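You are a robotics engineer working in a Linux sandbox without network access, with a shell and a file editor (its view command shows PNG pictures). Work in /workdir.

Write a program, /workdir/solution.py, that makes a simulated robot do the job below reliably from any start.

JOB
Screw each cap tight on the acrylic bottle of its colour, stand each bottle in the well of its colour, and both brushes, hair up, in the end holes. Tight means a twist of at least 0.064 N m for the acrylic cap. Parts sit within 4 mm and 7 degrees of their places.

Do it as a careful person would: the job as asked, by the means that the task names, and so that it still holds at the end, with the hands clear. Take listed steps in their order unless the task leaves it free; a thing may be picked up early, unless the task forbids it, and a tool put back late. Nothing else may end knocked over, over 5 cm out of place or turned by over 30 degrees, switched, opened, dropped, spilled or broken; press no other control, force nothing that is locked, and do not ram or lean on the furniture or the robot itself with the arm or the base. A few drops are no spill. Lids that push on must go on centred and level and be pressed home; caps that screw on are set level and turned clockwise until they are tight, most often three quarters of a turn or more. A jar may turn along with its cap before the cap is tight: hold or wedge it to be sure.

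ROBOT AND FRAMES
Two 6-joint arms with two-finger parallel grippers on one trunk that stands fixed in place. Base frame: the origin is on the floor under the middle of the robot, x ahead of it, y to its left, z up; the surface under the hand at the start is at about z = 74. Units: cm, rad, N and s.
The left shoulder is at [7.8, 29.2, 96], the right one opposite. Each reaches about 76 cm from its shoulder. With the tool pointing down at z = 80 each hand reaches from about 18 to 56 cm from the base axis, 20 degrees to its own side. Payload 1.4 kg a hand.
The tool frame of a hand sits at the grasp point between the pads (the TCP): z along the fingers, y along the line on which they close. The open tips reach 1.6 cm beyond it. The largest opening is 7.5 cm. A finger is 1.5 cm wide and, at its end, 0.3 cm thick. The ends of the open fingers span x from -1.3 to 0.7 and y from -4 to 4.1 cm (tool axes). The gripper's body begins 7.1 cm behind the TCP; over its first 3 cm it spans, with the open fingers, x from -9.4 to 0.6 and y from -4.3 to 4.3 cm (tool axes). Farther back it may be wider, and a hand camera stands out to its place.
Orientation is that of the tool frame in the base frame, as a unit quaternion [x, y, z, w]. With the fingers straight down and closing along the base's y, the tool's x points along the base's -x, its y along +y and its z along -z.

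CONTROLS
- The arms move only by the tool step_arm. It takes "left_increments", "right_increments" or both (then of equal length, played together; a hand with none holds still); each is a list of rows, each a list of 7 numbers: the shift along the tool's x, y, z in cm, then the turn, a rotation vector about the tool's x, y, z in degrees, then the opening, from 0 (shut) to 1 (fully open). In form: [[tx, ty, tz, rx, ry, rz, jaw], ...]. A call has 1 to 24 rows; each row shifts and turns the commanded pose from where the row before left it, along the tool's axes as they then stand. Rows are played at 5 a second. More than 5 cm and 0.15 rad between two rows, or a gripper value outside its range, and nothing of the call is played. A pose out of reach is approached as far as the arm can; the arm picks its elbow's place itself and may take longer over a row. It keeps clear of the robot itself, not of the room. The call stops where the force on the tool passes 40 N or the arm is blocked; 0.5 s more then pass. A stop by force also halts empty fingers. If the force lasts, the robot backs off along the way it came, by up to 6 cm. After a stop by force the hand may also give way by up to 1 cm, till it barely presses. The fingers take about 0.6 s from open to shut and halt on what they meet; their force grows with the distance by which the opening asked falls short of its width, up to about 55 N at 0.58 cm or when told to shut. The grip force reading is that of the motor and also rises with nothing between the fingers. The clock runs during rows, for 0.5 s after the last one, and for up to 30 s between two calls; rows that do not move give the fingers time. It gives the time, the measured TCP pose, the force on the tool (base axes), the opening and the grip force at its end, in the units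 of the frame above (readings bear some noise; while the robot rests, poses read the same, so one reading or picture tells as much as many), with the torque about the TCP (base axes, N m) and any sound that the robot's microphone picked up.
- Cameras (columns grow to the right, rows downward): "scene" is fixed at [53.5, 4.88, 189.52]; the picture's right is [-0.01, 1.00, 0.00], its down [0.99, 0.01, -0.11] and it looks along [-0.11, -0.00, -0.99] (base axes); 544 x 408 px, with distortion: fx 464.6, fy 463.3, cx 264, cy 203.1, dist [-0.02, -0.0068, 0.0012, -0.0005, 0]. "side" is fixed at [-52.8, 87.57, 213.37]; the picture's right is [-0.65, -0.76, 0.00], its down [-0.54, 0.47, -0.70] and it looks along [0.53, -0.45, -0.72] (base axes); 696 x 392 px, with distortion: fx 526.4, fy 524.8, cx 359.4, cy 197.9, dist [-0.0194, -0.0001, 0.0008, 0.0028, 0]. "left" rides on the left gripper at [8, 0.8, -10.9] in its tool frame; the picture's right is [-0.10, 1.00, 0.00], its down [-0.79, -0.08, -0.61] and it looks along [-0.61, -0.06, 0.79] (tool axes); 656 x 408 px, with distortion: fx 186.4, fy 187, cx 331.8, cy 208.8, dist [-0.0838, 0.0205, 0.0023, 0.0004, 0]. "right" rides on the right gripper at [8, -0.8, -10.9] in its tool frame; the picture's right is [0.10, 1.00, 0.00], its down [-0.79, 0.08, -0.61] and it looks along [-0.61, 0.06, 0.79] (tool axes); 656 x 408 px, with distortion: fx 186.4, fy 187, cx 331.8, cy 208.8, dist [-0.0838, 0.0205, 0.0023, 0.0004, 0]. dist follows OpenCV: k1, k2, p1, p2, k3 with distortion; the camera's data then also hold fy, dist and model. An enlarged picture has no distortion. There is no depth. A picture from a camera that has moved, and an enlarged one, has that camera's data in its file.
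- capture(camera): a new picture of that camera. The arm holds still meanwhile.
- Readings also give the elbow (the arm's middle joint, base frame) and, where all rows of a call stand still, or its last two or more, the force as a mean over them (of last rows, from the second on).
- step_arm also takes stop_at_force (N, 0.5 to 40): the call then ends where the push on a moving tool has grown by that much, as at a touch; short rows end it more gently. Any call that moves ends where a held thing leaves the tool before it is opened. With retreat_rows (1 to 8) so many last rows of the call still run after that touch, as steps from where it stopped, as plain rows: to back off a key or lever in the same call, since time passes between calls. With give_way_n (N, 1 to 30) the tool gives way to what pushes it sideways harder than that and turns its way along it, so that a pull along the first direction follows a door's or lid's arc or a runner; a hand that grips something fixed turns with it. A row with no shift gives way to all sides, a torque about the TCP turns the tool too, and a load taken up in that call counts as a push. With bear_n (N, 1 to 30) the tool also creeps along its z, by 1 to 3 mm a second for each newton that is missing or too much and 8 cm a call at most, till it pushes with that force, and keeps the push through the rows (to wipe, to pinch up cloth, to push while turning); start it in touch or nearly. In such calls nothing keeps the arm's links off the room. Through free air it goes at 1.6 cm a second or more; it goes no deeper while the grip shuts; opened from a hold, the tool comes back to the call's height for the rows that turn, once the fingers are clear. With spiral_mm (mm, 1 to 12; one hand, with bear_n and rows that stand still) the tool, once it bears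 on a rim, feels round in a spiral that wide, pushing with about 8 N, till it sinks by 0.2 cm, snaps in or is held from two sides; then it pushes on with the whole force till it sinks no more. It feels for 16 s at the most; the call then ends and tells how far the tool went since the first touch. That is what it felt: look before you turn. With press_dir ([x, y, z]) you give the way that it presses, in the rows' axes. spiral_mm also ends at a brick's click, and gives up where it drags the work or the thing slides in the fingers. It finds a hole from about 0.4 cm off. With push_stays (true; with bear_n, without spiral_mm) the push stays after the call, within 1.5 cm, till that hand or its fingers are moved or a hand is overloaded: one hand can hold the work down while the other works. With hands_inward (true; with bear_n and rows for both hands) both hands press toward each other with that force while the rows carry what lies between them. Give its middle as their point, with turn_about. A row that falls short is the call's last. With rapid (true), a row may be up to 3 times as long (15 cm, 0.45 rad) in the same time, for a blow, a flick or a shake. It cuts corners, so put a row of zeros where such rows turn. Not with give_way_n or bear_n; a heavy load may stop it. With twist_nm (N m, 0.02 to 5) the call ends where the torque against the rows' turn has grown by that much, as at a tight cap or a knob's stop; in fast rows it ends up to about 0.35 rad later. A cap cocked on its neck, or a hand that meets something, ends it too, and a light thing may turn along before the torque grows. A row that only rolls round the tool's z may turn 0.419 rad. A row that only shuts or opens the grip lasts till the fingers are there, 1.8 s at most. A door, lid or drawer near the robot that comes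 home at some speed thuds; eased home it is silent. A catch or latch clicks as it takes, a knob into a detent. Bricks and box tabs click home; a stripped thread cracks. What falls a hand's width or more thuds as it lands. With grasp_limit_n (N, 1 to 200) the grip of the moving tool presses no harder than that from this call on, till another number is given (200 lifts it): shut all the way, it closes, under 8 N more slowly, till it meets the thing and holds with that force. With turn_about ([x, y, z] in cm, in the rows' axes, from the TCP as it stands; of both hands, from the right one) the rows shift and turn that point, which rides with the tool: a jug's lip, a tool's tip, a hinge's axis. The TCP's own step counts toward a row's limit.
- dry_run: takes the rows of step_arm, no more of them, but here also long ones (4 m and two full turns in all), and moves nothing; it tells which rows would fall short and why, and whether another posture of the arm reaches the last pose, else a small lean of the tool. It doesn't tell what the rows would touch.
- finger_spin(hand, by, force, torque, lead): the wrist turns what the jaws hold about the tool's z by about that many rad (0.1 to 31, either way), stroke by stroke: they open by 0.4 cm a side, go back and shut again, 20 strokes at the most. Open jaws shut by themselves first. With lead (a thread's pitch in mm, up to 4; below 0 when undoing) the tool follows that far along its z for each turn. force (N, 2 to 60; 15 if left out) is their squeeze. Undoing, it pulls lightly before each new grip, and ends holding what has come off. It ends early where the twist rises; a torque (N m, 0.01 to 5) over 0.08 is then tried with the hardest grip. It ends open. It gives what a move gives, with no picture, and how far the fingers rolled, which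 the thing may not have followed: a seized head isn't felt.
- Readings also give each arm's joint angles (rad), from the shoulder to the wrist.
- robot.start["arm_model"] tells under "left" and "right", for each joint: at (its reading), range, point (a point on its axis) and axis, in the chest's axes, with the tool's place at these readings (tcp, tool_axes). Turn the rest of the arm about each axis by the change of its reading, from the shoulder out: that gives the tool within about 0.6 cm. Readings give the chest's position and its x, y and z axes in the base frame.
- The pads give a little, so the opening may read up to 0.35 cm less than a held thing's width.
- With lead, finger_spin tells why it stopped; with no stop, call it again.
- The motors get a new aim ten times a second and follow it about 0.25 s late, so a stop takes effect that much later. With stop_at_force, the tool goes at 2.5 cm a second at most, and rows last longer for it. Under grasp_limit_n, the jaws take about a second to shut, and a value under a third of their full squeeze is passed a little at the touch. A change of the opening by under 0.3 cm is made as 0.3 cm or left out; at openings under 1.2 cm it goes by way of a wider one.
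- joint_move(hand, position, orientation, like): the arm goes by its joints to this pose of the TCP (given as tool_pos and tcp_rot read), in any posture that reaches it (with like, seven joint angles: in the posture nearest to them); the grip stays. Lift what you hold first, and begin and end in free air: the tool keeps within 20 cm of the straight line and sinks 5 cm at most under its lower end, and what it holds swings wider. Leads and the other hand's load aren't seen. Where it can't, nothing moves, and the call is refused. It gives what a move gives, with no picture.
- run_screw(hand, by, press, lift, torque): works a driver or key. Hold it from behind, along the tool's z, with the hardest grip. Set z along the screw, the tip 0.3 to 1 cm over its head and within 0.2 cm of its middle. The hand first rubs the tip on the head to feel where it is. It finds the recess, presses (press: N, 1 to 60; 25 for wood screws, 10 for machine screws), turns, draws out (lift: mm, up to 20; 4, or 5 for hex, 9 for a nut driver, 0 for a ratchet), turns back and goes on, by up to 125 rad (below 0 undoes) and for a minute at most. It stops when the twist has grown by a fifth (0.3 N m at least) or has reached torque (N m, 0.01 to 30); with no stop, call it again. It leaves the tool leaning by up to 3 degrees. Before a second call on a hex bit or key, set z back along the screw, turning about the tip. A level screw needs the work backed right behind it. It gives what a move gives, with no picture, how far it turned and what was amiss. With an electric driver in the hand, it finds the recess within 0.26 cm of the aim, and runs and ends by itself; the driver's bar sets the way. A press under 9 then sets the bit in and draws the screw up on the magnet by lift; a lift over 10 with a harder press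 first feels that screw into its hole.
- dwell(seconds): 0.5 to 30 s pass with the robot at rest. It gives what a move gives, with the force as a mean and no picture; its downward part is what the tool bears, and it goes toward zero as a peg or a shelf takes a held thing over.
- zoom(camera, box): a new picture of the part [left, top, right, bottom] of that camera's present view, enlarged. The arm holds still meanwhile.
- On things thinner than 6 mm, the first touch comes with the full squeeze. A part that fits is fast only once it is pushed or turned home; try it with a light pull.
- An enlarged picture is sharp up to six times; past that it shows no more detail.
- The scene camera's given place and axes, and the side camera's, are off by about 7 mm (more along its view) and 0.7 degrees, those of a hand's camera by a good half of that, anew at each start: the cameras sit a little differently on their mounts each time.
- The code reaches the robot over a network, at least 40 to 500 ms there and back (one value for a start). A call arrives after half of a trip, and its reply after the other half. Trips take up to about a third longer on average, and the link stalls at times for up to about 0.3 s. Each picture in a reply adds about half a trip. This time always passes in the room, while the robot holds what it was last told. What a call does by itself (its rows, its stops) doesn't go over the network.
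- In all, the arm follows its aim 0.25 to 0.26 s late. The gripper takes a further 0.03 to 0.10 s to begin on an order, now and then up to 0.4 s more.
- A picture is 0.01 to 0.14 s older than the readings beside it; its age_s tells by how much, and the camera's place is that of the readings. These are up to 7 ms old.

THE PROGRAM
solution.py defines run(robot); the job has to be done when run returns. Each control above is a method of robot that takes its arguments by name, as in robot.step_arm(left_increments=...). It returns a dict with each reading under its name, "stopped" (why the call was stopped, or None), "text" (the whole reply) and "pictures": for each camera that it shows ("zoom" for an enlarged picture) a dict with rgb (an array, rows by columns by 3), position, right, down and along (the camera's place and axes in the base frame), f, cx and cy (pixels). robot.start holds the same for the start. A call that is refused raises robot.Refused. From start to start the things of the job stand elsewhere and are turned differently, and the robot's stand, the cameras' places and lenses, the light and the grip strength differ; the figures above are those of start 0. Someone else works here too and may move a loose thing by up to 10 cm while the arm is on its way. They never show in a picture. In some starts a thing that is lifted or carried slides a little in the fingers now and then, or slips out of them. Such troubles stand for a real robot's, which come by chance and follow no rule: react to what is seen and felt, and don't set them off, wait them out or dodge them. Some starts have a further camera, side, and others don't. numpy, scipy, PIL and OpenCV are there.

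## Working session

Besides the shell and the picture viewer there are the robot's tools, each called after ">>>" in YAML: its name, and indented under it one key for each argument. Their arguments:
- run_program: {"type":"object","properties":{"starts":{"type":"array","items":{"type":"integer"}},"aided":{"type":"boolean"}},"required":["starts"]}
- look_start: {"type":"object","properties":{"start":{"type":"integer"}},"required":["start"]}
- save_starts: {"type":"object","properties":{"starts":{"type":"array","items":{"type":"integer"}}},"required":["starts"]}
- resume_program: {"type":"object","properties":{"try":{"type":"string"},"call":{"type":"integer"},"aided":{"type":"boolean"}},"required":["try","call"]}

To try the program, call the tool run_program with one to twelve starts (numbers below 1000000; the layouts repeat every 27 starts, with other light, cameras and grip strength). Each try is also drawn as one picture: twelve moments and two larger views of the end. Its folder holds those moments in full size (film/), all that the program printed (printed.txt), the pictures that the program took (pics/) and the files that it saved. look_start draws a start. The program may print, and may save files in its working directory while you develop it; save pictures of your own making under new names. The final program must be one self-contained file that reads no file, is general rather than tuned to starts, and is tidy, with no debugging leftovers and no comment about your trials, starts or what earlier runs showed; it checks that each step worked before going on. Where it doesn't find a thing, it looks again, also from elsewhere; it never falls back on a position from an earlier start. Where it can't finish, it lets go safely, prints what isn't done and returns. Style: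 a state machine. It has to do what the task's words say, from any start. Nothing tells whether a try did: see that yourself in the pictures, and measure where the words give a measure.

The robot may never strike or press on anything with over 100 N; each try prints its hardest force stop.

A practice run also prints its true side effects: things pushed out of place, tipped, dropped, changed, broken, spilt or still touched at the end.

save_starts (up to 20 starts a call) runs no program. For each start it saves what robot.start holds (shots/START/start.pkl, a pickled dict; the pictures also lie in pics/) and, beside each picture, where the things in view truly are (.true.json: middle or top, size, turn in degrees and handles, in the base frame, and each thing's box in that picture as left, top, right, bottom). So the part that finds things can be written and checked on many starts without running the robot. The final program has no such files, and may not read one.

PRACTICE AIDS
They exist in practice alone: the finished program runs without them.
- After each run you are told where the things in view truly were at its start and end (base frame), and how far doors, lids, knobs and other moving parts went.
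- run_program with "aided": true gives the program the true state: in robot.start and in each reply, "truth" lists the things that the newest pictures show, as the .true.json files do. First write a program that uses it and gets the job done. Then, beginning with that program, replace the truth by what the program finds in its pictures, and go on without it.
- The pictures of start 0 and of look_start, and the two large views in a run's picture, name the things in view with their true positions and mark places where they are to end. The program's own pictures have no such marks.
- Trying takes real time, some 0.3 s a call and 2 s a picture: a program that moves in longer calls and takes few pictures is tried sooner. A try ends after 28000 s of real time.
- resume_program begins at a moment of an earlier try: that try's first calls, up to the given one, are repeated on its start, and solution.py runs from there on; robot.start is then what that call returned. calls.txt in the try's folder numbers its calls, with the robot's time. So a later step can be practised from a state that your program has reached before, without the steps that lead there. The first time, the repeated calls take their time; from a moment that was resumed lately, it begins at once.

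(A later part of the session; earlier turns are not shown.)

```bash
cd /workdir && cat parts/00_head* parts/10_geometry* parts/20_pictures*
```

```text
"""Paint stand job."""
from dataclasses import dataclass, replace
from functools import cached_property

import cv2
import numpy as np
from scipy.optimize import least_squares
from scipy.spatial.transform import Rotation

TABLE_Z, BOARD_Z = 74.0, 74.6


class Trouble(Exception):
    """A step did not go as planned."""

# ---------------------------------------------------------------- geometry

UP = np.array([0.0, 0.0, 1.0])
TOOL_DOWN = np.diag([-1.0, 1.0, -1.0])


def unit(v):
    v = np.asarray(v, float)
    return v / np.maximum(np.linalg.norm(v, axis=-1, keepdims=True), 1e-9)


def dot(a, b):
    return (a * b).sum(-1)


def norm(v):
    return np.linalg.norm(v, axis=-1)


def apply(rotation, v):
    return (rotation @ np.asarray(v, float)[..., None])[..., 0]


def inverse(rotation):
    return np.swapaxes(rotation, -1, -2)


def about(axis, angle):
    """Rotations by the given angles about axis 0, 1 or 2."""
    c, s = np.cos(angle), np.sin(angle)
    i, j = (axis + 1) % 3, (axis + 2) % 3
    out = np.zeros(np.shape(angle) + (3, 3))
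    out[..., axis, axis] = 1
    out[..., i, i] = out[..., j, j] = c
    out[..., i, j], out[..., j, i] = -s, s
    return out


def from_vector(v):
    return Rotation.from_rotvec(v).as_matrix()


def to_vector(rotation):
    return Rotation.from_matrix(rotation).as_rotvec()


def angle_between(a, b):
    return np.arctan2(norm(np.cross(a, b)), dot(a, b))


def turn_onto(a, b):
    """The shortest rotation that takes direction a to direction b."""
    return from_vector(unit(np.cross(a, b)) * angle_between(a, b)[..., None])


def across(axis):
    """Two unit vectors at right angles to an axis and to each other."""
    first = unit(np.cross(axis, np.where(np.abs(axis[..., 2:]) > 0.9, [1.0, 0, 0], UP)))
    return first, np.cross(axis, first)


def tool_axes(heading, lean):
    """Tool axes with level jaws, leaning from straight down toward a heading."""
    return about(2, heading) @ about(1, -np.asarray(lean, float)) @ TOOL_DOWN


def grid(*ranges):
    """All combinations of the given values, one array for each range."""
    return [a.ravel() for a in np.meshgrid(*ranges, indexing="ij")]


def cube(centre, half):
    return centre + np.stack(grid(*[[-half, half]] * 3), 1)


def degrees(first, last, step):
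    return np.radians(np.arange(first, last + step / 2, step))


@dataclass(eq=False)
class Solid:
    """A box, or a cylinder about its third axis, with half its sizes."""
    centre: np.ndarray
    axes: np.ndarray
    half: np.ndarray
    round: bool = False

    def distance(self, points):
        """No more than the distance of the points from the solid; negative inside it."""
        x, y, z = np.moveaxis(np.abs((points - self.centre) @ self.axes), -1, 0)
        if self.round:
            return np.maximum(np.sqrt(x * x + y * y) - self.half[0], z - self.half[2])
        return np.maximum(np.maximum(x - self.half[0], y - self.half[1]), z - self.half[2])


# -------------------------------------------------------------- kinematics

JOINT_LOW = np.array([-2.583, -1.536, 0.40, -1.536, 0.25, -2.059])
JOINT_HIGH = np.array([3.019, 2.059, 3.054, 1.536, 2.89, 2.059])
SHOULDER_OUT, UPPER_ARM, WRIST_LINK = 2.0, 26.4, 7.4
FOREARM = np.array([24.5, 0.0, 6.0])
WRIST_TO_TCP = np.array([4.4, 0.0, 16.63])


def arm_root(side):
    return np.array([6.0, 30.0 * side, 96.0])


def forward(side, q):
    """The ideal arm: TCP, tool axes, and the places of shoulder, elbow and both wrist joints."""
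    q = np.moveaxis(np.asarray(q, float), -1, 0)
    plane = about(2, -side * q[0])
    shoulder = arm_root(side) + apply(plane, [SHOULDER_OUT, 0, 0])
    elbow = shoulder + apply(plane @ about(1, q[1]), [0, 0, UPPER_ARM])
    pitch = elbow + apply(plane @ about(1, q[1] + q[2] - np.pi / 2), FOREARM)
    link = plane @ about(1, q[1] + q[2] + q[3] - np.pi)
    wrist = pitch + apply(link, [0, 0, -WRIST_LINK])
    axes = link @ about(0, side * (q[4] - np.pi / 2)) @ about(2, side * q[5]) @ TOOL_DOWN
    return wrist + apply(axes, WRIST_TO_TCP), axes, (shoulder, elbow, pitch, wrist)


def backward(side, tcp, axes):
    """Joint angles of the ideal arm for a tool pose; NaN where it is too far away."""
    wrist = tcp - apply(axes, WRIST_TO_TCP) - arm_root(side)
    heading = np.arctan2(wrist[..., 1], wrist[..., 0])
    m = about(2, -heading) @ axes @ TOOL_DOWN
    swing = np.arcsin(np.clip(-m[..., 1, 2], -1, 1))
    pitch = np.arctan2(m[..., 0, 2], m[..., 2, 2])
    roll = np.arctan2(m[..., 1, 0], m[..., 1, 1])
    out = np.hypot(wrist[..., 0], wrist[..., 1]) - SHOULDER_OUT + WRIST_LINK * np.sin(pitch)
    high = wrist[..., 2] + WRIST_LINK * np.cos(pitch)
    forearm = norm(FOREARM)
    cosine = (out ** 2 + high ** 2 - UPPER_ARM ** 2 - forearm ** 2) / (2 * UPPER_ARM * forearm)
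    bend = np.arccos(np.where(np.abs(cosine) <= 1, cosine, np.nan))
    shoulder = np.arctan2(out, high) - np.arctan2(forearm * np.sin(bend), UPPER_ARM + forearm * cosine)
    elbow = bend + np.arctan2(FOREARM[2], FOREARM[0])
    return np.stack([-side * heading, shoulder, elbow, pitch + np.pi - shoulder - elbow,
                     side * swing + np.pi / 2, side * roll], -1)


def joint_room(q):
    """How far the nearest joint is from its end; negative where a pose can't be reached."""
    return np.nan_to_num(np.minimum(q - JOINT_LOW, JOINT_HIGH - q).min(-1), nan=-1.0)

# ---------------------------------------------------------------- pictures

BROWN = np.array([0.2, -0.3])


class View:
    """A picture together with the best known pose of its camera."""

    def __init__(self, picture, place=None, axes=None):
        self.rgb = picture["rgb"]
        self.size = np.array(self.rgb.shape[1::-1])
        self.focal = np.array([picture["f"], picture.get("fy", picture["f"])])
        self.centre = np.array([picture["cx"], picture["cy"]])
        self.dist = picture.get("dist")
        self.stated_place = np.array(picture["position"], float)
        self.stated_axes = Rotation.from_matrix(
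            np.stack([picture["right"], picture["down"], picture["along"]], 1)).as_matrix()
        self.place = self.stated_place if place is None else place
        self.axes = self.stated_axes if axes is None else axes
        self.hidden = None              # a mask of what the hand's own fingers cover
        self.covariance = None          # of the camera's turn and shift, once landmarks have fixed them

    def project(self, points):
        local = (points - self.place) @ self.axes
        xy = local[..., :2] / np.maximum(local[..., 2:], 0.1)
        if self.dist is not None:
            k1, k2, p1, p2 = self.dist[:4]
            x, y = xy[..., 0], xy[..., 1]
            rr = np.minimum(x * x + y * y, 9.0)
            radial = 1 + k1 * rr + k2 * rr * rr
            xy = np.stack([x * radial + 2 * p1 * x * y + p2 * (rr + 2 * x * x),
                           y * radial + 2 * p2 * x * y + p1 * (rr + 2 * y * y)], -1)
        return self.centre + self.focal * xy

    def on_level(self, pixels, z):
        """Where the rays through pixels of an undistorted picture meet the level z."""
        xy = (np.asarray(pixels, float) - self.centre) / self.focal
        rays = np.concatenate([xy, np.ones_like(xy[..., :1])], -1) @ self.axes.T
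        return self.place + rays * (z - self.place[2]) / np.minimum(rays[..., 2:], -1e-3)

    def shows(self, pixels, border=2):
        inside = np.all((pixels >= border) & (pixels <= self.size - 1 - border), -1)
        return inside if self.hidden is None else inside & (sample(self.hidden, pixels) < 0.5)

    def scale_at(self, point):
        """Pixels to the centimetre at a point."""
        return self.focal[0] / max((point - self.place) @ self.axes[:, 2], 1.0)

    def smooth(self, blur):
        return cv2.GaussianBlur(np.sqrt(self.rgb.astype(np.float32) + 4), (0, 0), blur)

    @cached_property
    def edge_field(self):
        """The doubled angle of the edges' normals, as vectors that are short where there is no edge."""
        image = self.smooth(2.0)
        gx, gy = cv2.Sobel(image, -1, 1, 0) / 8, cv2.Sobel(image, -1, 0, 1) / 8
        xx, xy, yy = dot(gx, gx), dot(gx, gy), dot(gy, gy)
        return cv2.GaussianBlur(np.stack([xx - yy, 2 * xy], 2) / (xx + yy + 0.004)[..., None], (0, 0), 1.5)

    @cached_property
    def tint(self):
        """Colour, regardless of brightness, as a vector from the brown of board and table."""
        red, green, blue = np.moveaxis(np.log(cv2.GaussianBlur(self.rgb.astype(np.float32), (0, 0), 1) + 8), 2, 0)
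        chroma = np.stack([red - green, blue - (red + green) / 2], 2)
        brown = np.vstack([BROWN, chroma[norm(chroma - BROWN) < 0.3]])
        return chroma - np.median(brown, axis=0).astype(np.float32)


def sample(image, pixels):
    """Interpolated values of an image at an array of pixel positions."""
    flat = np.clip(np.asarray(pixels, np.float32).reshape(-1, 2), -1e4, 1e4)
    padded = np.concatenate([flat, np.zeros((-len(flat) % 256, 2), np.float32)]).reshape(-1, 256, 2)
    values = cv2.remap(image, padded, None, cv2.INTER_LINEAR, borderMode=cv2.BORDER_REPLICATE)
    return values.reshape((-1,) + image.shape[2:])[:len(flat)].reshape(np.shape(pixels)[:-1] + image.shape[2:])


def project_edges(view, points, tangents):
    """Pixels of edge points and the normals of the edges there."""
    pixels = view.project(points)
    along = unit(view.project(points + 0.01 * tangents) - pixels)
    return pixels, np.stack([-along[..., 1], along[..., 0]], -1)


def nearest_edges(image, pixels, normals, reach):
    """For each pixel, the offset along its normal to a clear nearby edge, and whether there is one."""
    steps = np.arange(-reach - 1.5, reach + 1.51, 0.5)
    profile = sample(image, pixels[:, None] + steps[:, None] * normals[:, None])
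    slope = norm(profile[:, 2:] - profile[:, :-2])
    before, middle, after, steps = slope[:, :-2], slope[:, 1:-1], slope[:, 2:], steps[2:-2]
    peaks = (middle >= before) & (middle >= after)
    merit = np.minimum(middle, 0.6) * peaks * np.exp(-0.5 * (steps / (0.6 * reach)) ** 2)
    best = np.arange(len(pixels)), merit.argmax(1)
    curve = np.minimum(before[best] - 2 * middle[best] + after[best], -1e-6)
    return steps[best[1]] + 0.25 * (before[best] - after[best]) / curve, merit[best] > 0.07


def outline_merit(views, outline, trials):
    """For each set of parameters, how well an outline runs along the edges in the views, from -1 to 1."""
    total, count = 0, 10
    for view in views:
        points, tangents, usable = outline(trials, view)
        pixels, n = project_edges(view, points, tangents)
        f, usable = sample(view.edge_field, pixels), usable & view.shows(pixels)
        agreement = f[..., 0] * (n[..., 0] ** 2 - n[..., 1] ** 2) + 2 * f[..., 1] * n[..., 0] * n[..., 1]
        total, count = total + (agreement * usable).sum(-1), count + usable.sum(-1)
    return total / np.maximum(count, 0.8 * np.median(count))


def search_outline(views, outline, guess, spread, rng, count=3000):
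    """Coarse random search for the parameters at which an outline lies along edges in the views."""
    trials = guess + spread * rng.normal(size=(count, len(guess)))
    trials[0], keep = guess, max(count // 250, 4)
    for shrink in (0.25, 0.16, 0.1, 0.07, 0.045, 0.0):
        merits = np.concatenate([outline_merit(views, outline, part)
                                 for part in np.array_split(trials, len(trials) // 400 + 1)])
        best = trials[np.argsort(-merits)[:keep]]
        trials = np.vstack([best, np.repeat(best, 30, 0) + shrink * spread * rng.normal(size=(30 * keep, len(guess)))])
    return best[0]


@dataclass
class Fit:
    values: np.ndarray
    share: float            # of the edge points in view, the part that lies on edges
    count: int              # edge points that lie on edges
    covariance: np.ndarray


def fit_outline(views, outline, guess, spread, reaches=(8, 5, 3, 3), prior=None):
    """Refine the parameters of an outline on the edges in one or more views."""
    values, prior = np.array(guess, float), guess if prior is None else prior
    nudges = np.vstack([np.zeros(len(values)), 1e-3 * np.eye(len(values))])
    for reach in reaches:
        targets, in_view = [], 0
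        for view in views:
            points, tangents, usable = outline(values, view)
            pixels, normals = project_edges(view, points, tangents)
            usable = usable & view.shows(pixels, 4)
            offsets, found = nearest_edges(view.smooth(0.8 + 0.08 * reach), pixels, normals, reach)
            targets.append((view, pixels + offsets[:, None] * normals, normals, usable & found))
            in_view += usable.sum()
        for _ in range(5):
            errors = np.concatenate([dot(view.project(outline(values + nudges, view)[0]) - edges, normals)[:, used]
                                     for view, edges, normals, used in targets], 1)
            slopes, errors = (errors[1:] - errors[0]).T / 1e-3, errors[0]
            weighted = slopes / (1 + (errors / (0.25 * reach)) ** 2)[:, None]
            information = weighted.T @ slopes + np.diag(1 / spread ** 2)
            values = values - np.linalg.solve(information, weighted.T @ errors + (values - prior) / spread ** 2)
    count = int((np.abs(errors) < 1.3).sum())
    return Fit(values, count / max(in_view, 1), count, np.linalg.inv(information))


def straight_edge(start, end, count):
    start, end = np.array(start, float), np.array(end, float)
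    parts = 0.07 + 0.86 * (np.arange(count)[:, None] + 0.5) / count
    return start + parts * (end - start), np.tile(unit(end - start), (count, 1))


def level_circle(centre, radius, count):
    a = np.arange(count) * 2 * np.pi / count
    out = np.stack([np.cos(a), np.sin(a), 0 * a], 1)
    return np.array(centre) + radius * out, np.cross(UP, out)
```

```bash
cd /workdir && cat parts/30_stand* parts/40_arm*
```

```text
# ------------------------------------------------------------------- stand

# The stand's own frame: x across it and away from the colour marks, y along it, z up from its foot.
STAND_HALF = np.array([3.2, 16.8])
DECK_HEIGHT, POST_HEIGHT, POST_INSIDE = 3.2, 6.6, 13.8
WELL_RADIUS, HOLE_RADIUS, ROW_X, HOLE_Y = 1.8, 0.54, 0.4, 15.3
WELL_FLOOR, HOLE_FLOOR = 0.6, 0.6
WELL_YS = 5.4 * np.arange(-2, 3)
MARK_XS, MARK_ZS, MARK_HALF = (-2.86, -1.78), (1.32, 2.72), 1.495


def stand_edges():
    """Points on the stand's edges, with their tangents and the normals of their faces."""
    edges = []

    def frame(corners, counts, normal):
        for i in range(4):
            edges.append(straight_edge(corners[i], corners[(i + 1) % 4], counts[i % 2]) + (normal,))

    side, end = STAND_HALF
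    for y in WELL_YS:
        low, high = y - MARK_HALF, y + MARK_HALF
        edges.append(level_circle([ROW_X, y, DECK_HEIGHT], WELL_RADIUS, 24) + (UP,))
        frame([[x, b, DECK_HEIGHT] for x, b in zip(np.repeat(MARK_XS, 2), (low, high, high, low))], (4, 3), UP)
        frame([[-side, b, z] for z, b in zip(np.repeat(MARK_ZS, 2), (low, high, high, low))], (4, 3), [-1, 0, 0])
    for s in (-1, 1):
        edges.append(level_circle([ROW_X, s * HOLE_Y, POST_HEIGHT], HOLE_RADIUS, 16) + (UP,))
        frame([[x, s * y, POST_HEIGHT] for x, y in ((-side, POST_INSIDE), (side, POST_INSIDE), (side, end),
                                                    (-side, end))], (10, 6), UP)
        edges.append(straight_edge([s * side, -13, DECK_HEIGHT], [s * side, 13, DECK_HEIGHT], 24) + (UP,))
    return (np.vstack([e[0] for e in edges]), np.vstack([e[1] for e in edges]),
            np.vstack([np.tile(e[2], (len(e[0]), 1)) for e in edges]))


class Stand:
    POINTS, TANGENTS, NORMALS = stand_edges()

    def __init__(self, x, y, yaw):
        self.origin, self.yaw, self.axes = np.array([x, y, BOARD_Z]), yaw, about(2, yaw)

    def at(self, local):
        return self.origin + np.asarray(local, float) @ self.axes.T

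    def local(self, points):
        return (points - self.origin) @ self.axes

    def corners(self, margin):
        x, y = STAND_HALF + margin
        return self.at(np.stack(grid([-x, x], [-y, y], [0, POST_HEIGHT]), 1))

    def solids(self):
        side, end = STAND_HALF
        posts = [([0, way * (POST_INSIDE + end) / 2, POST_HEIGHT / 2], [side, (end - POST_INSIDE) / 2, POST_HEIGHT / 2])
                 for way in (-1, 1)]
        return [Solid(self.at(centre), self.axes, np.array(half))
                for centre, half in posts + [([0, 0, DECK_HEIGHT / 2], [side, end, DECK_HEIGHT / 2])]]

    def wells(self):
        return self.at(np.stack(grid(ROW_X, WELL_YS, WELL_FLOOR), 1))

    def holes(self):
        return self.at(np.stack(grid(ROW_X, [-HOLE_Y, HOLE_Y], HOLE_FLOOR), 1))

    def hues(self, views):
        """The colours of the marks at the wells, as directions of tint."""
        marks = self.at(np.stack(grid(np.mean(MARK_XS), WELL_YS, DECK_HEIGHT), 1))
        tints = [np.where(view.shows(view.project(marks))[:, None], sample(view.tint, view.project(marks)), np.nan)
                 for view in views]
        return unit(np.nanmedian(tints, axis=0))

    def slips(self):
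        """Shifts by one well, which leave the stand looking much the same."""
        return WELL_YS[1:4, None] * self.axes[:, 1]

    def refitted(self, views, spread, rng):
        """The stand where views with known cameras show it, or None."""
        def outline(pose, view):
            axes = inverse(about(2, pose[..., 2]))
            points = self.POINTS @ axes + pose[..., None, :] * [1, 1, 0] + BOARD_Z * UP
            return points, self.TANGENTS @ axes, dot(unit(view.place - points), self.NORMALS @ axes) > 0.2

        spread = spread * np.array([1, 1, 0.05])
        guess = search_outline(views, outline, np.append(self.origin[:2], self.yaw), spread, rng, 1000)
        fit = max((fit_outline(views, outline, guess + np.append(slip[:2], 0), spread) for slip in self.slips()),
                  key=lambda fit: fit.share)
        return Stand(*fit.values) if fit.share > 0.45 and fit.count > 100 else None


def stand_candidates(view):
    """Likely poses of the stand, from a map of the view at the height of its deck."""
    cell = 0.4
    xs, ys = np.arange(0, 100, cell), np.arange(-75, 75, cell)
    ground = np.stack(np.meshgrid(xs, ys, [BOARD_Z + DECK_HEIGHT], indexing="ij"), -1)[:, :, 0]
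    chart = sample(view.smooth(max(0.3, 0.35 * cell * view.scale_at(ground[125, 187]))), view.project(ground))
    chart = np.log(chart[..., 0])
    span = np.arange(-50, 51) * cell
    u, v = np.meshgrid(span, span, indexing="ij")
    found = []
    for yaw in degrees(-88, 90, 2):
        x, y = u * np.cos(yaw) + v * np.sin(yaw), v * np.cos(yaw) - u * np.sin(yaw)
        wood = (np.abs(x) < STAND_HALF[0]) & (np.abs(y) < STAND_HALF[1])
        wells = np.hypot(x[..., None], y[..., None] - WELL_YS).min(-1) < WELL_RADIUS
        around = (np.abs(x) < STAND_HALF[0] + 2) & (np.abs(y) < STAND_HALF[1] + 2) & ~wood
        web = wood & ~wells & (np.abs(x) < 1.5)
        responses = [cv2.filter2D(chart, -1, (bright / bright.sum() - dark / dark.sum()).astype(np.float32))
                     for bright, dark in ((wood & ~wells, around & (x > 0)), (wood & ~wells, around & (x < 0)),
                                          (2 * web, wells))]
        merit = np.minimum(np.minimum(*responses[:2]), 2 * responses[2]) + responses[2]
        i, j = np.unravel_index(merit.argmax(), merit.shape)
        found.append((merit[i, j], xs[i], ys[j], yaw))
    chosen = []
    for _, x, y, yaw in sorted(found, reverse=True):
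        if all(np.hypot(x - a, y - b) > 2.5 or abs(yaw - c) > 0.15 for a, b, c in chosen):
            chosen.append((x, y, yaw))
    return [Stand(*pose) for pose in chosen[:4]]

# -------------------------------------------------------------------- arms

FULL_GAP = 7.5
JOINT_FRICTION = np.array([0.002, 0.004, 0.002, 0.009, 0.008, 0.010])    # rad by which a joint trails its aim
JOINT_SLACK = np.array([0.001, 0.0015, 0.002, 0.003, 0.003, 0.005])      # rad that count as arrived
JOINT_STIFFNESS = np.array([320, 320, 320, 25, 25, 25]) * 100.0          # N cm / rad

# A finger in tool axes, level by level: z, its edge toward -x, its thickness.
FINGER = np.array([(1.6, -0.6, 0.3), (0.9, -1.2, 0.47), (0.1, -1.9, 0.66), (-0.9, -2.8, 0.9), (-2.2, -4.0, 1.5),
                   (-3.8, -5.5, 2.3), (-5.1, -9.6, 2.8)])
FINGER_FRONT = 0.65
FINGER_BALLS = np.array([(x, way * thick / 2, z - 0.3 * thick, thick / 2) for z, back, thick in FINGER
                         for x in np.linspace(back + thick / 2, FINGER_FRONT - thick / 2,
                                              int((FINGER_FRONT - back) / (0.5 + thick / 2)) + 2)
                         for way in (-1, 1)])
HAND_BALLS = np.array([(x, y, -7.3, 1.8) for x in (-8.3, -5.7, -3.1, -0.5) for y in (-3.3, -1.1, 1.1, 3.3)]
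                      + [(-4.4, 0, -10.5, 3.6), (-8.3, 0, -9.6, 2.2), (-4.4, 0, -13.5, 3.6), (-4.4, 0, -16.6, 4.6),
                         (0.5, 0, -12.3, 1.6), (3, 0, -12.3, 1.6), (5.5, 0, -12.3, 1.6), (8.7, 0, -11.8, 2.9)])


class Camera:
    """One of the robot's cameras. `pose_of` corrects the stated pose of its pictures."""

    def __init__(self, robot, name):
        self.robot, self.name = robot, name
        self.full = View(robot.start["pictures"][name])
        self.turn, self.shift = np.eye(3), np.zeros(3)

    def pose_of(self, view):
        return view.stated_place + self.shift, self.turn @ view.stated_axes

    def adopt(self, view):
        self.turn, self.shift = view.axes @ view.stated_axes.T, view.place - view.stated_place

    def look(self, points):
        """An enlarged picture that takes in the points."""
        self.full.place, self.full.axes = self.pose_of(self.full)
        size = self.full.size
        pixels = np.clip(self.full.project(points), 0, size)
        half = np.maximum(np.ptp(pixels, axis=0) / size, 1 / 6).max() * size / 2
        middle = np.clip((pixels.min(0) + pixels.max(0)) / 2, half, size - half)
        box = [int(round(v)) for v in np.concatenate([middle - half, middle + half])]
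        view = View(self.robot.zoom(camera=self.name, box=box)["pictures"]["zoom"])
        view.place, view.axes = self.pose_of(view)
        return view


class HandCamera(Camera):
    def __init__(self, robot, arm):
        super().__init__(robot, arm.name)
        self.arm = arm
        tcp, axes, _ = forward(arm.side, arm.q)
        self.mount_place, self.mount_axes = (self.full.place - tcp) @ axes, axes.T @ self.full.axes

    def joints_of(self, view):
        axes = view.stated_axes @ self.mount_axes.T
        return backward(self.arm.side, view.stated_place - axes @ self.mount_place, axes)

    def pose_at(self, q):
        tcp, axes = self.arm.pose(q)
        errors = self.arm.errors
        return (tcp + apply(axes, self.mount_place + errors[14:17]),
                axes @ from_vector(errors[11:14]) @ self.mount_axes)

    def pose_of(self, view):
        return self.pose_at(self.arm.q if view is self.full else self.joints_of(view))

    def look(self, points):
        """As for any camera, but with the arm at rest and the hand's own fingers masked."""
        self.arm.rest()
        view = super().look(points)
        tcp, axes = self.arm.pose()
        mask = np.zeros(view.rgb.shape[:2], np.uint8)
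        finger = np.array([(x, self.arm.gap / 2 + y, z + 0.05) for z, back, thick in FINGER
                           for x in (back - 0.1, FINGER_FRONT + 0.1) for y in (-0.05, thick + 0.15)])
        palm = np.stack(grid([-9.6, 0.8], [-6, 6], [-5.6, -8]), 1)
        for part in (finger, finger * [1, -1, 1], palm):
            pixels = np.clip(view.project(tcp + part @ axes.T), -2e4, 2e4).astype(np.int32)
            cv2.fillConvexPoly(mask, cv2.convexHull(pixels), 1)
        view.hidden = mask.astype(np.float32)
        return view


class Arm:
    """One arm, with a model of how its true pose differs from its readings."""

    # joint zeros, shift and tilt of the arm's foot, turn and shift of the hand camera, play of the wrist's joints
    USUAL_ERRORS = np.append(np.zeros(17), [0.004, 0.003, 0.0015])
    ERROR_SPREAD = np.repeat([0.02, 0.04, 1.5, 0.012, 0.004, 0.35, 0.0015], [3, 3, 3, 2, 3, 3, 3])
    VIEW_NOISE = np.diag(np.repeat([0.0018, 0.045], 3) ** 2)

    def __init__(self, robot, name):
        self.robot, self.name, self.side = robot, name, 1 if name == "left" else -1
        self.errors = self.USUAL_ERRORS
        self.read(robot.start)
        self.aim, self.opening = self.q, self.gap
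        self.load = None                # what the hand holds, in tool axes
        self.moving, self.parked = False, False
        self.camera = HandCamera(robot, self)

    def read(self, reply):
        axes = Rotation.from_quat(reply[self.name + "_tcp_rot"]).as_matrix()
        self.q = backward(self.side, np.array(reply[self.name + "_tool_pos"]), axes)
        if np.isnan(self.q).any():
            self.q = np.delete(reply[self.name + "_joint angles"], 2)
        self.gap, self.force = reply[self.name + "_finger_gap"], np.array(reply[self.name + "_ft_force"])
        return reply

    def foot(self):
        return arm_root(self.side), from_vector(np.append(self.errors[9:11], 0)), self.errors[6:9]

    def offsets(self, q):
        """True joint angles less their readings. The hand's weight takes up the play of the wrist."""
        pitch, swing, roll = q[..., 1] + q[..., 2] + q[..., 3] - np.pi, q[..., 4] - np.pi / 2, q[..., 5]
        below = WRIST_LINK + 5 * np.cos(swing) - 1.5 * np.sin(swing) * np.sin(roll)
        levers = np.stack([-below * np.sin(pitch) - 1.5 * np.cos(roll) * np.cos(pitch),
                           -np.cos(pitch) * (5 * np.sin(swing) + 1.5 * np.sin(roll) * np.cos(swing)),
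                           3 * np.sin(pitch) * np.sin(roll) - 3 * np.cos(pitch) * np.sin(swing) * np.cos(roll)], -1)
        return self.errors[:6] + np.concatenate([0 * levers, self.errors[17:] * np.tanh(levers)], -1)

    def pose(self, q=None):
        """The true TCP and tool axes at joint readings."""
        q = self.q if q is None else q
        tcp, axes, _ = forward(self.side, q + self.offsets(q))
        root, tilt, shift = self.foot()
        return (tcp - root) @ tilt.T + root + shift, tilt @ axes

    def joints(self, tcp, axes):
        """The joint readings at which the tool truly has a pose."""
        root, tilt, shift = self.foot()
        q = backward(self.side, (tcp - shift - root) @ tilt + root, tilt.T @ axes)
        return q - self.offsets(q - self.errors[:6])

    def balls(self, q, gap, load=None):
        """Centres and radii of balls that cover the hand, its load and the forearm."""
        fingers = FINGER_BALLS + np.sign(FINGER_BALLS) * [0, gap / 2, 0, 0]
        parts = np.vstack([fingers, HAND_BALLS] + ([] if load is None else [np.column_stack(load.balls())]))
        tcp, axes = self.pose(q)
        _, elbow, pitch, _ = (joint[..., None, :] for joint in forward(self.side, q)[2])
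        forearm = pitch + np.linspace(0, 1, 6)[:, None] * (elbow - pitch)
        return (np.concatenate([tcp[..., None, :] + parts[:, :3] @ inverse(axes), forearm], -2),
                np.append(parts[:, 3], np.full(6, 5.0)))

    def calibrate(self, views):
        """Fit the error model to views whose true camera poses are known; gives the misfit, 1 being usual."""
        q = np.array([self.camera.joints_of(v) for v in views])
        places, axes = np.array([v.place for v in views]), np.array([v.axes for v in views])
        weights = np.linalg.inv(np.linalg.cholesky([v.covariance + self.VIEW_NOISE for v in views]))

        def misfit(errors):
            self.errors = errors
            place, turned = self.camera.pose_at(q)
            misses = np.column_stack([to_vector(turned @ inverse(axes)), place - places])
            return np.append(apply(weights, misses), (errors - self.USUAL_ERRORS) / self.ERROR_SPREAD)

        result = least_squares(misfit, self.errors, x_scale=self.ERROR_SPREAD, loss="soft_l1", f_scale=2.5)
        self.errors = result.x
        return np.sqrt(np.mean(result.fun[:6 * len(views)] ** 2))

    def anchor(self):
        """Set the commanded pose, which steps are counted from, to where the arm is."""
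        self.aim = np.clip(self.q, JOINT_LOW + 0.01, JOINT_HIGH - 0.01)
        tcp, axes, _ = forward(self.side, self.aim)
        self.read(self.robot.joint_move(
            hand=self.name, position=tcp.tolist(), orientation=Rotation.from_matrix(axes).as_quat().tolist(),
            like=np.insert(self.aim, 2, 0).tolist()))

    def rest(self):
        if self.moving:
            self.read(self.robot.dwell(seconds=0.5))
        self.moving = False

    def send(self, aims, **options):
        """Play one row for each of at most 24 joint aims. Gives the reason if the call ended early."""
        tcp, axes, _ = forward(self.side, np.vstack([self.aim, aims]))
        back = inverse(axes[:-1])
        rows = np.column_stack([apply(back, np.diff(tcp, axis=0)), np.degrees(to_vector(back @ axes[1:])),
                                np.full(len(aims), self.opening / FULL_GAP)])
        reply = self.read(self.robot.step_arm(**{self.name + "_increments": rows.tolist()}, **options))
        self.moving, self.parked = np.abs(rows[-2:, :6]).max() > 0, False
        stopped = reply["stopped"] or next((key for key in reply if "out of reach" in key), None)
        self.aim = self.q if stopped else aims[-1]
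        return stopped

    def aims_along(self, path, stride, push):
        """Aims for a path of joint angles, set ahead by the joints' friction and by their give under a push."""
        path = np.vstack([self.q, path])
        tcp, axes, _ = forward(self.side, path)
        cost = np.maximum(norm(np.diff(tcp, axis=0)) / stride,
                          norm(to_vector(inverse(axes[:-1]) @ axes[1:])) / min(0.11, 0.06 * stride))
        progress = np.concatenate([[0], np.cumsum(cost + 1e-6)])
        stations = np.linspace(0, progress[-1], int(progress[-1]) + 2)
        points = np.stack([np.interp(stations, progress, column) for column in path.T], 1)
        lead, aims = np.clip(self.aim - self.q, -JOINT_FRICTION, JOINT_FRICTION), []
        for before, point in zip(points, points[1:]):
            keen = np.minimum(np.abs(point - before) / (0.5 * JOINT_SLACK), 1)
            lead = lead + keen * (JOINT_FRICTION * np.sign(point - before) - lead)
            aims.append(point + lead + self.give(point, push))
        return np.array(aims)

    def give(self, q, push):
        """How far the joints yield when the TCP pushes straight down with a force."""
        heights = forward(self.side, q + np.vstack([np.zeros(6), 1e-5 * np.eye(6)]))[0][:, 2]
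        return -push * (heights[1:] - heights[0]) / 1e-5 / JOINT_STIFFNESS

    def follow(self, path, stride=3.0, push=0.0):
        aims = self.aims_along(path, stride, push)
        aims = np.vstack([aims, np.tile(aims[-1], (2, 1))])
        for part in np.array_split(aims, (len(aims) - 1) // 24 + 1):
            stopped = self.send(part)
            if stopped:
                raise Trouble(f"the {self.name} arm was stopped: {stopped}")

    def glide(self, tcp, axes, stride=1.0, push=0.0):
        """Move straight to a pose; gives its joint angles."""
        first, turned = self.pose()
        parts = np.linspace(0, 1, 9)[1:, None]
        path = self.joints(first + parts * (tcp - first), from_vector(parts * to_vector(axes @ turned.T)) @ turned)
        if joint_room(path).min() < 0:
            raise Trouble(f"the {self.name} arm can't reach that far")
        self.follow(path, stride, push)
        return path[-1]

    def settle(self, q, tolerance, point, tries=8):
        """Nudge the aim until a point of the tool rests where the joint angles q put it."""
        for attempt in range(tries):
            if self.miss(q, point) < tolerance * (1 + attempt / tries):
                break
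            error = np.clip(q - self.q, -0.03, 0.03)
            way = np.sign(error)
            slack = np.maximum(0.7 * JOINT_FRICTION - (self.aim - self.q) * way, 0) * way
            self.send(np.tile(self.aim + np.where(np.abs(error) > JOINT_SLACK, 0.7 * error + slack, 0), (3, 1)))

    def miss(self, q, point):
        tcp, axes = self.pose(np.array([self.q, q]))
        shift = np.diff(tcp + apply(axes, point), axis=0)[0]
        return norm(shift * [1, 1, 0.5]) + max(0, 5 * norm(to_vector(axes[0] @ axes[1].T)) - 0.07)

    def grip(self, opening, force=None):
        self.opening = float(np.clip(opening, 0, FULL_GAP))
        self.send(np.tile(self.aim, (2, 1)), **({} if force is None else {"grasp_limit_n": force}))
```

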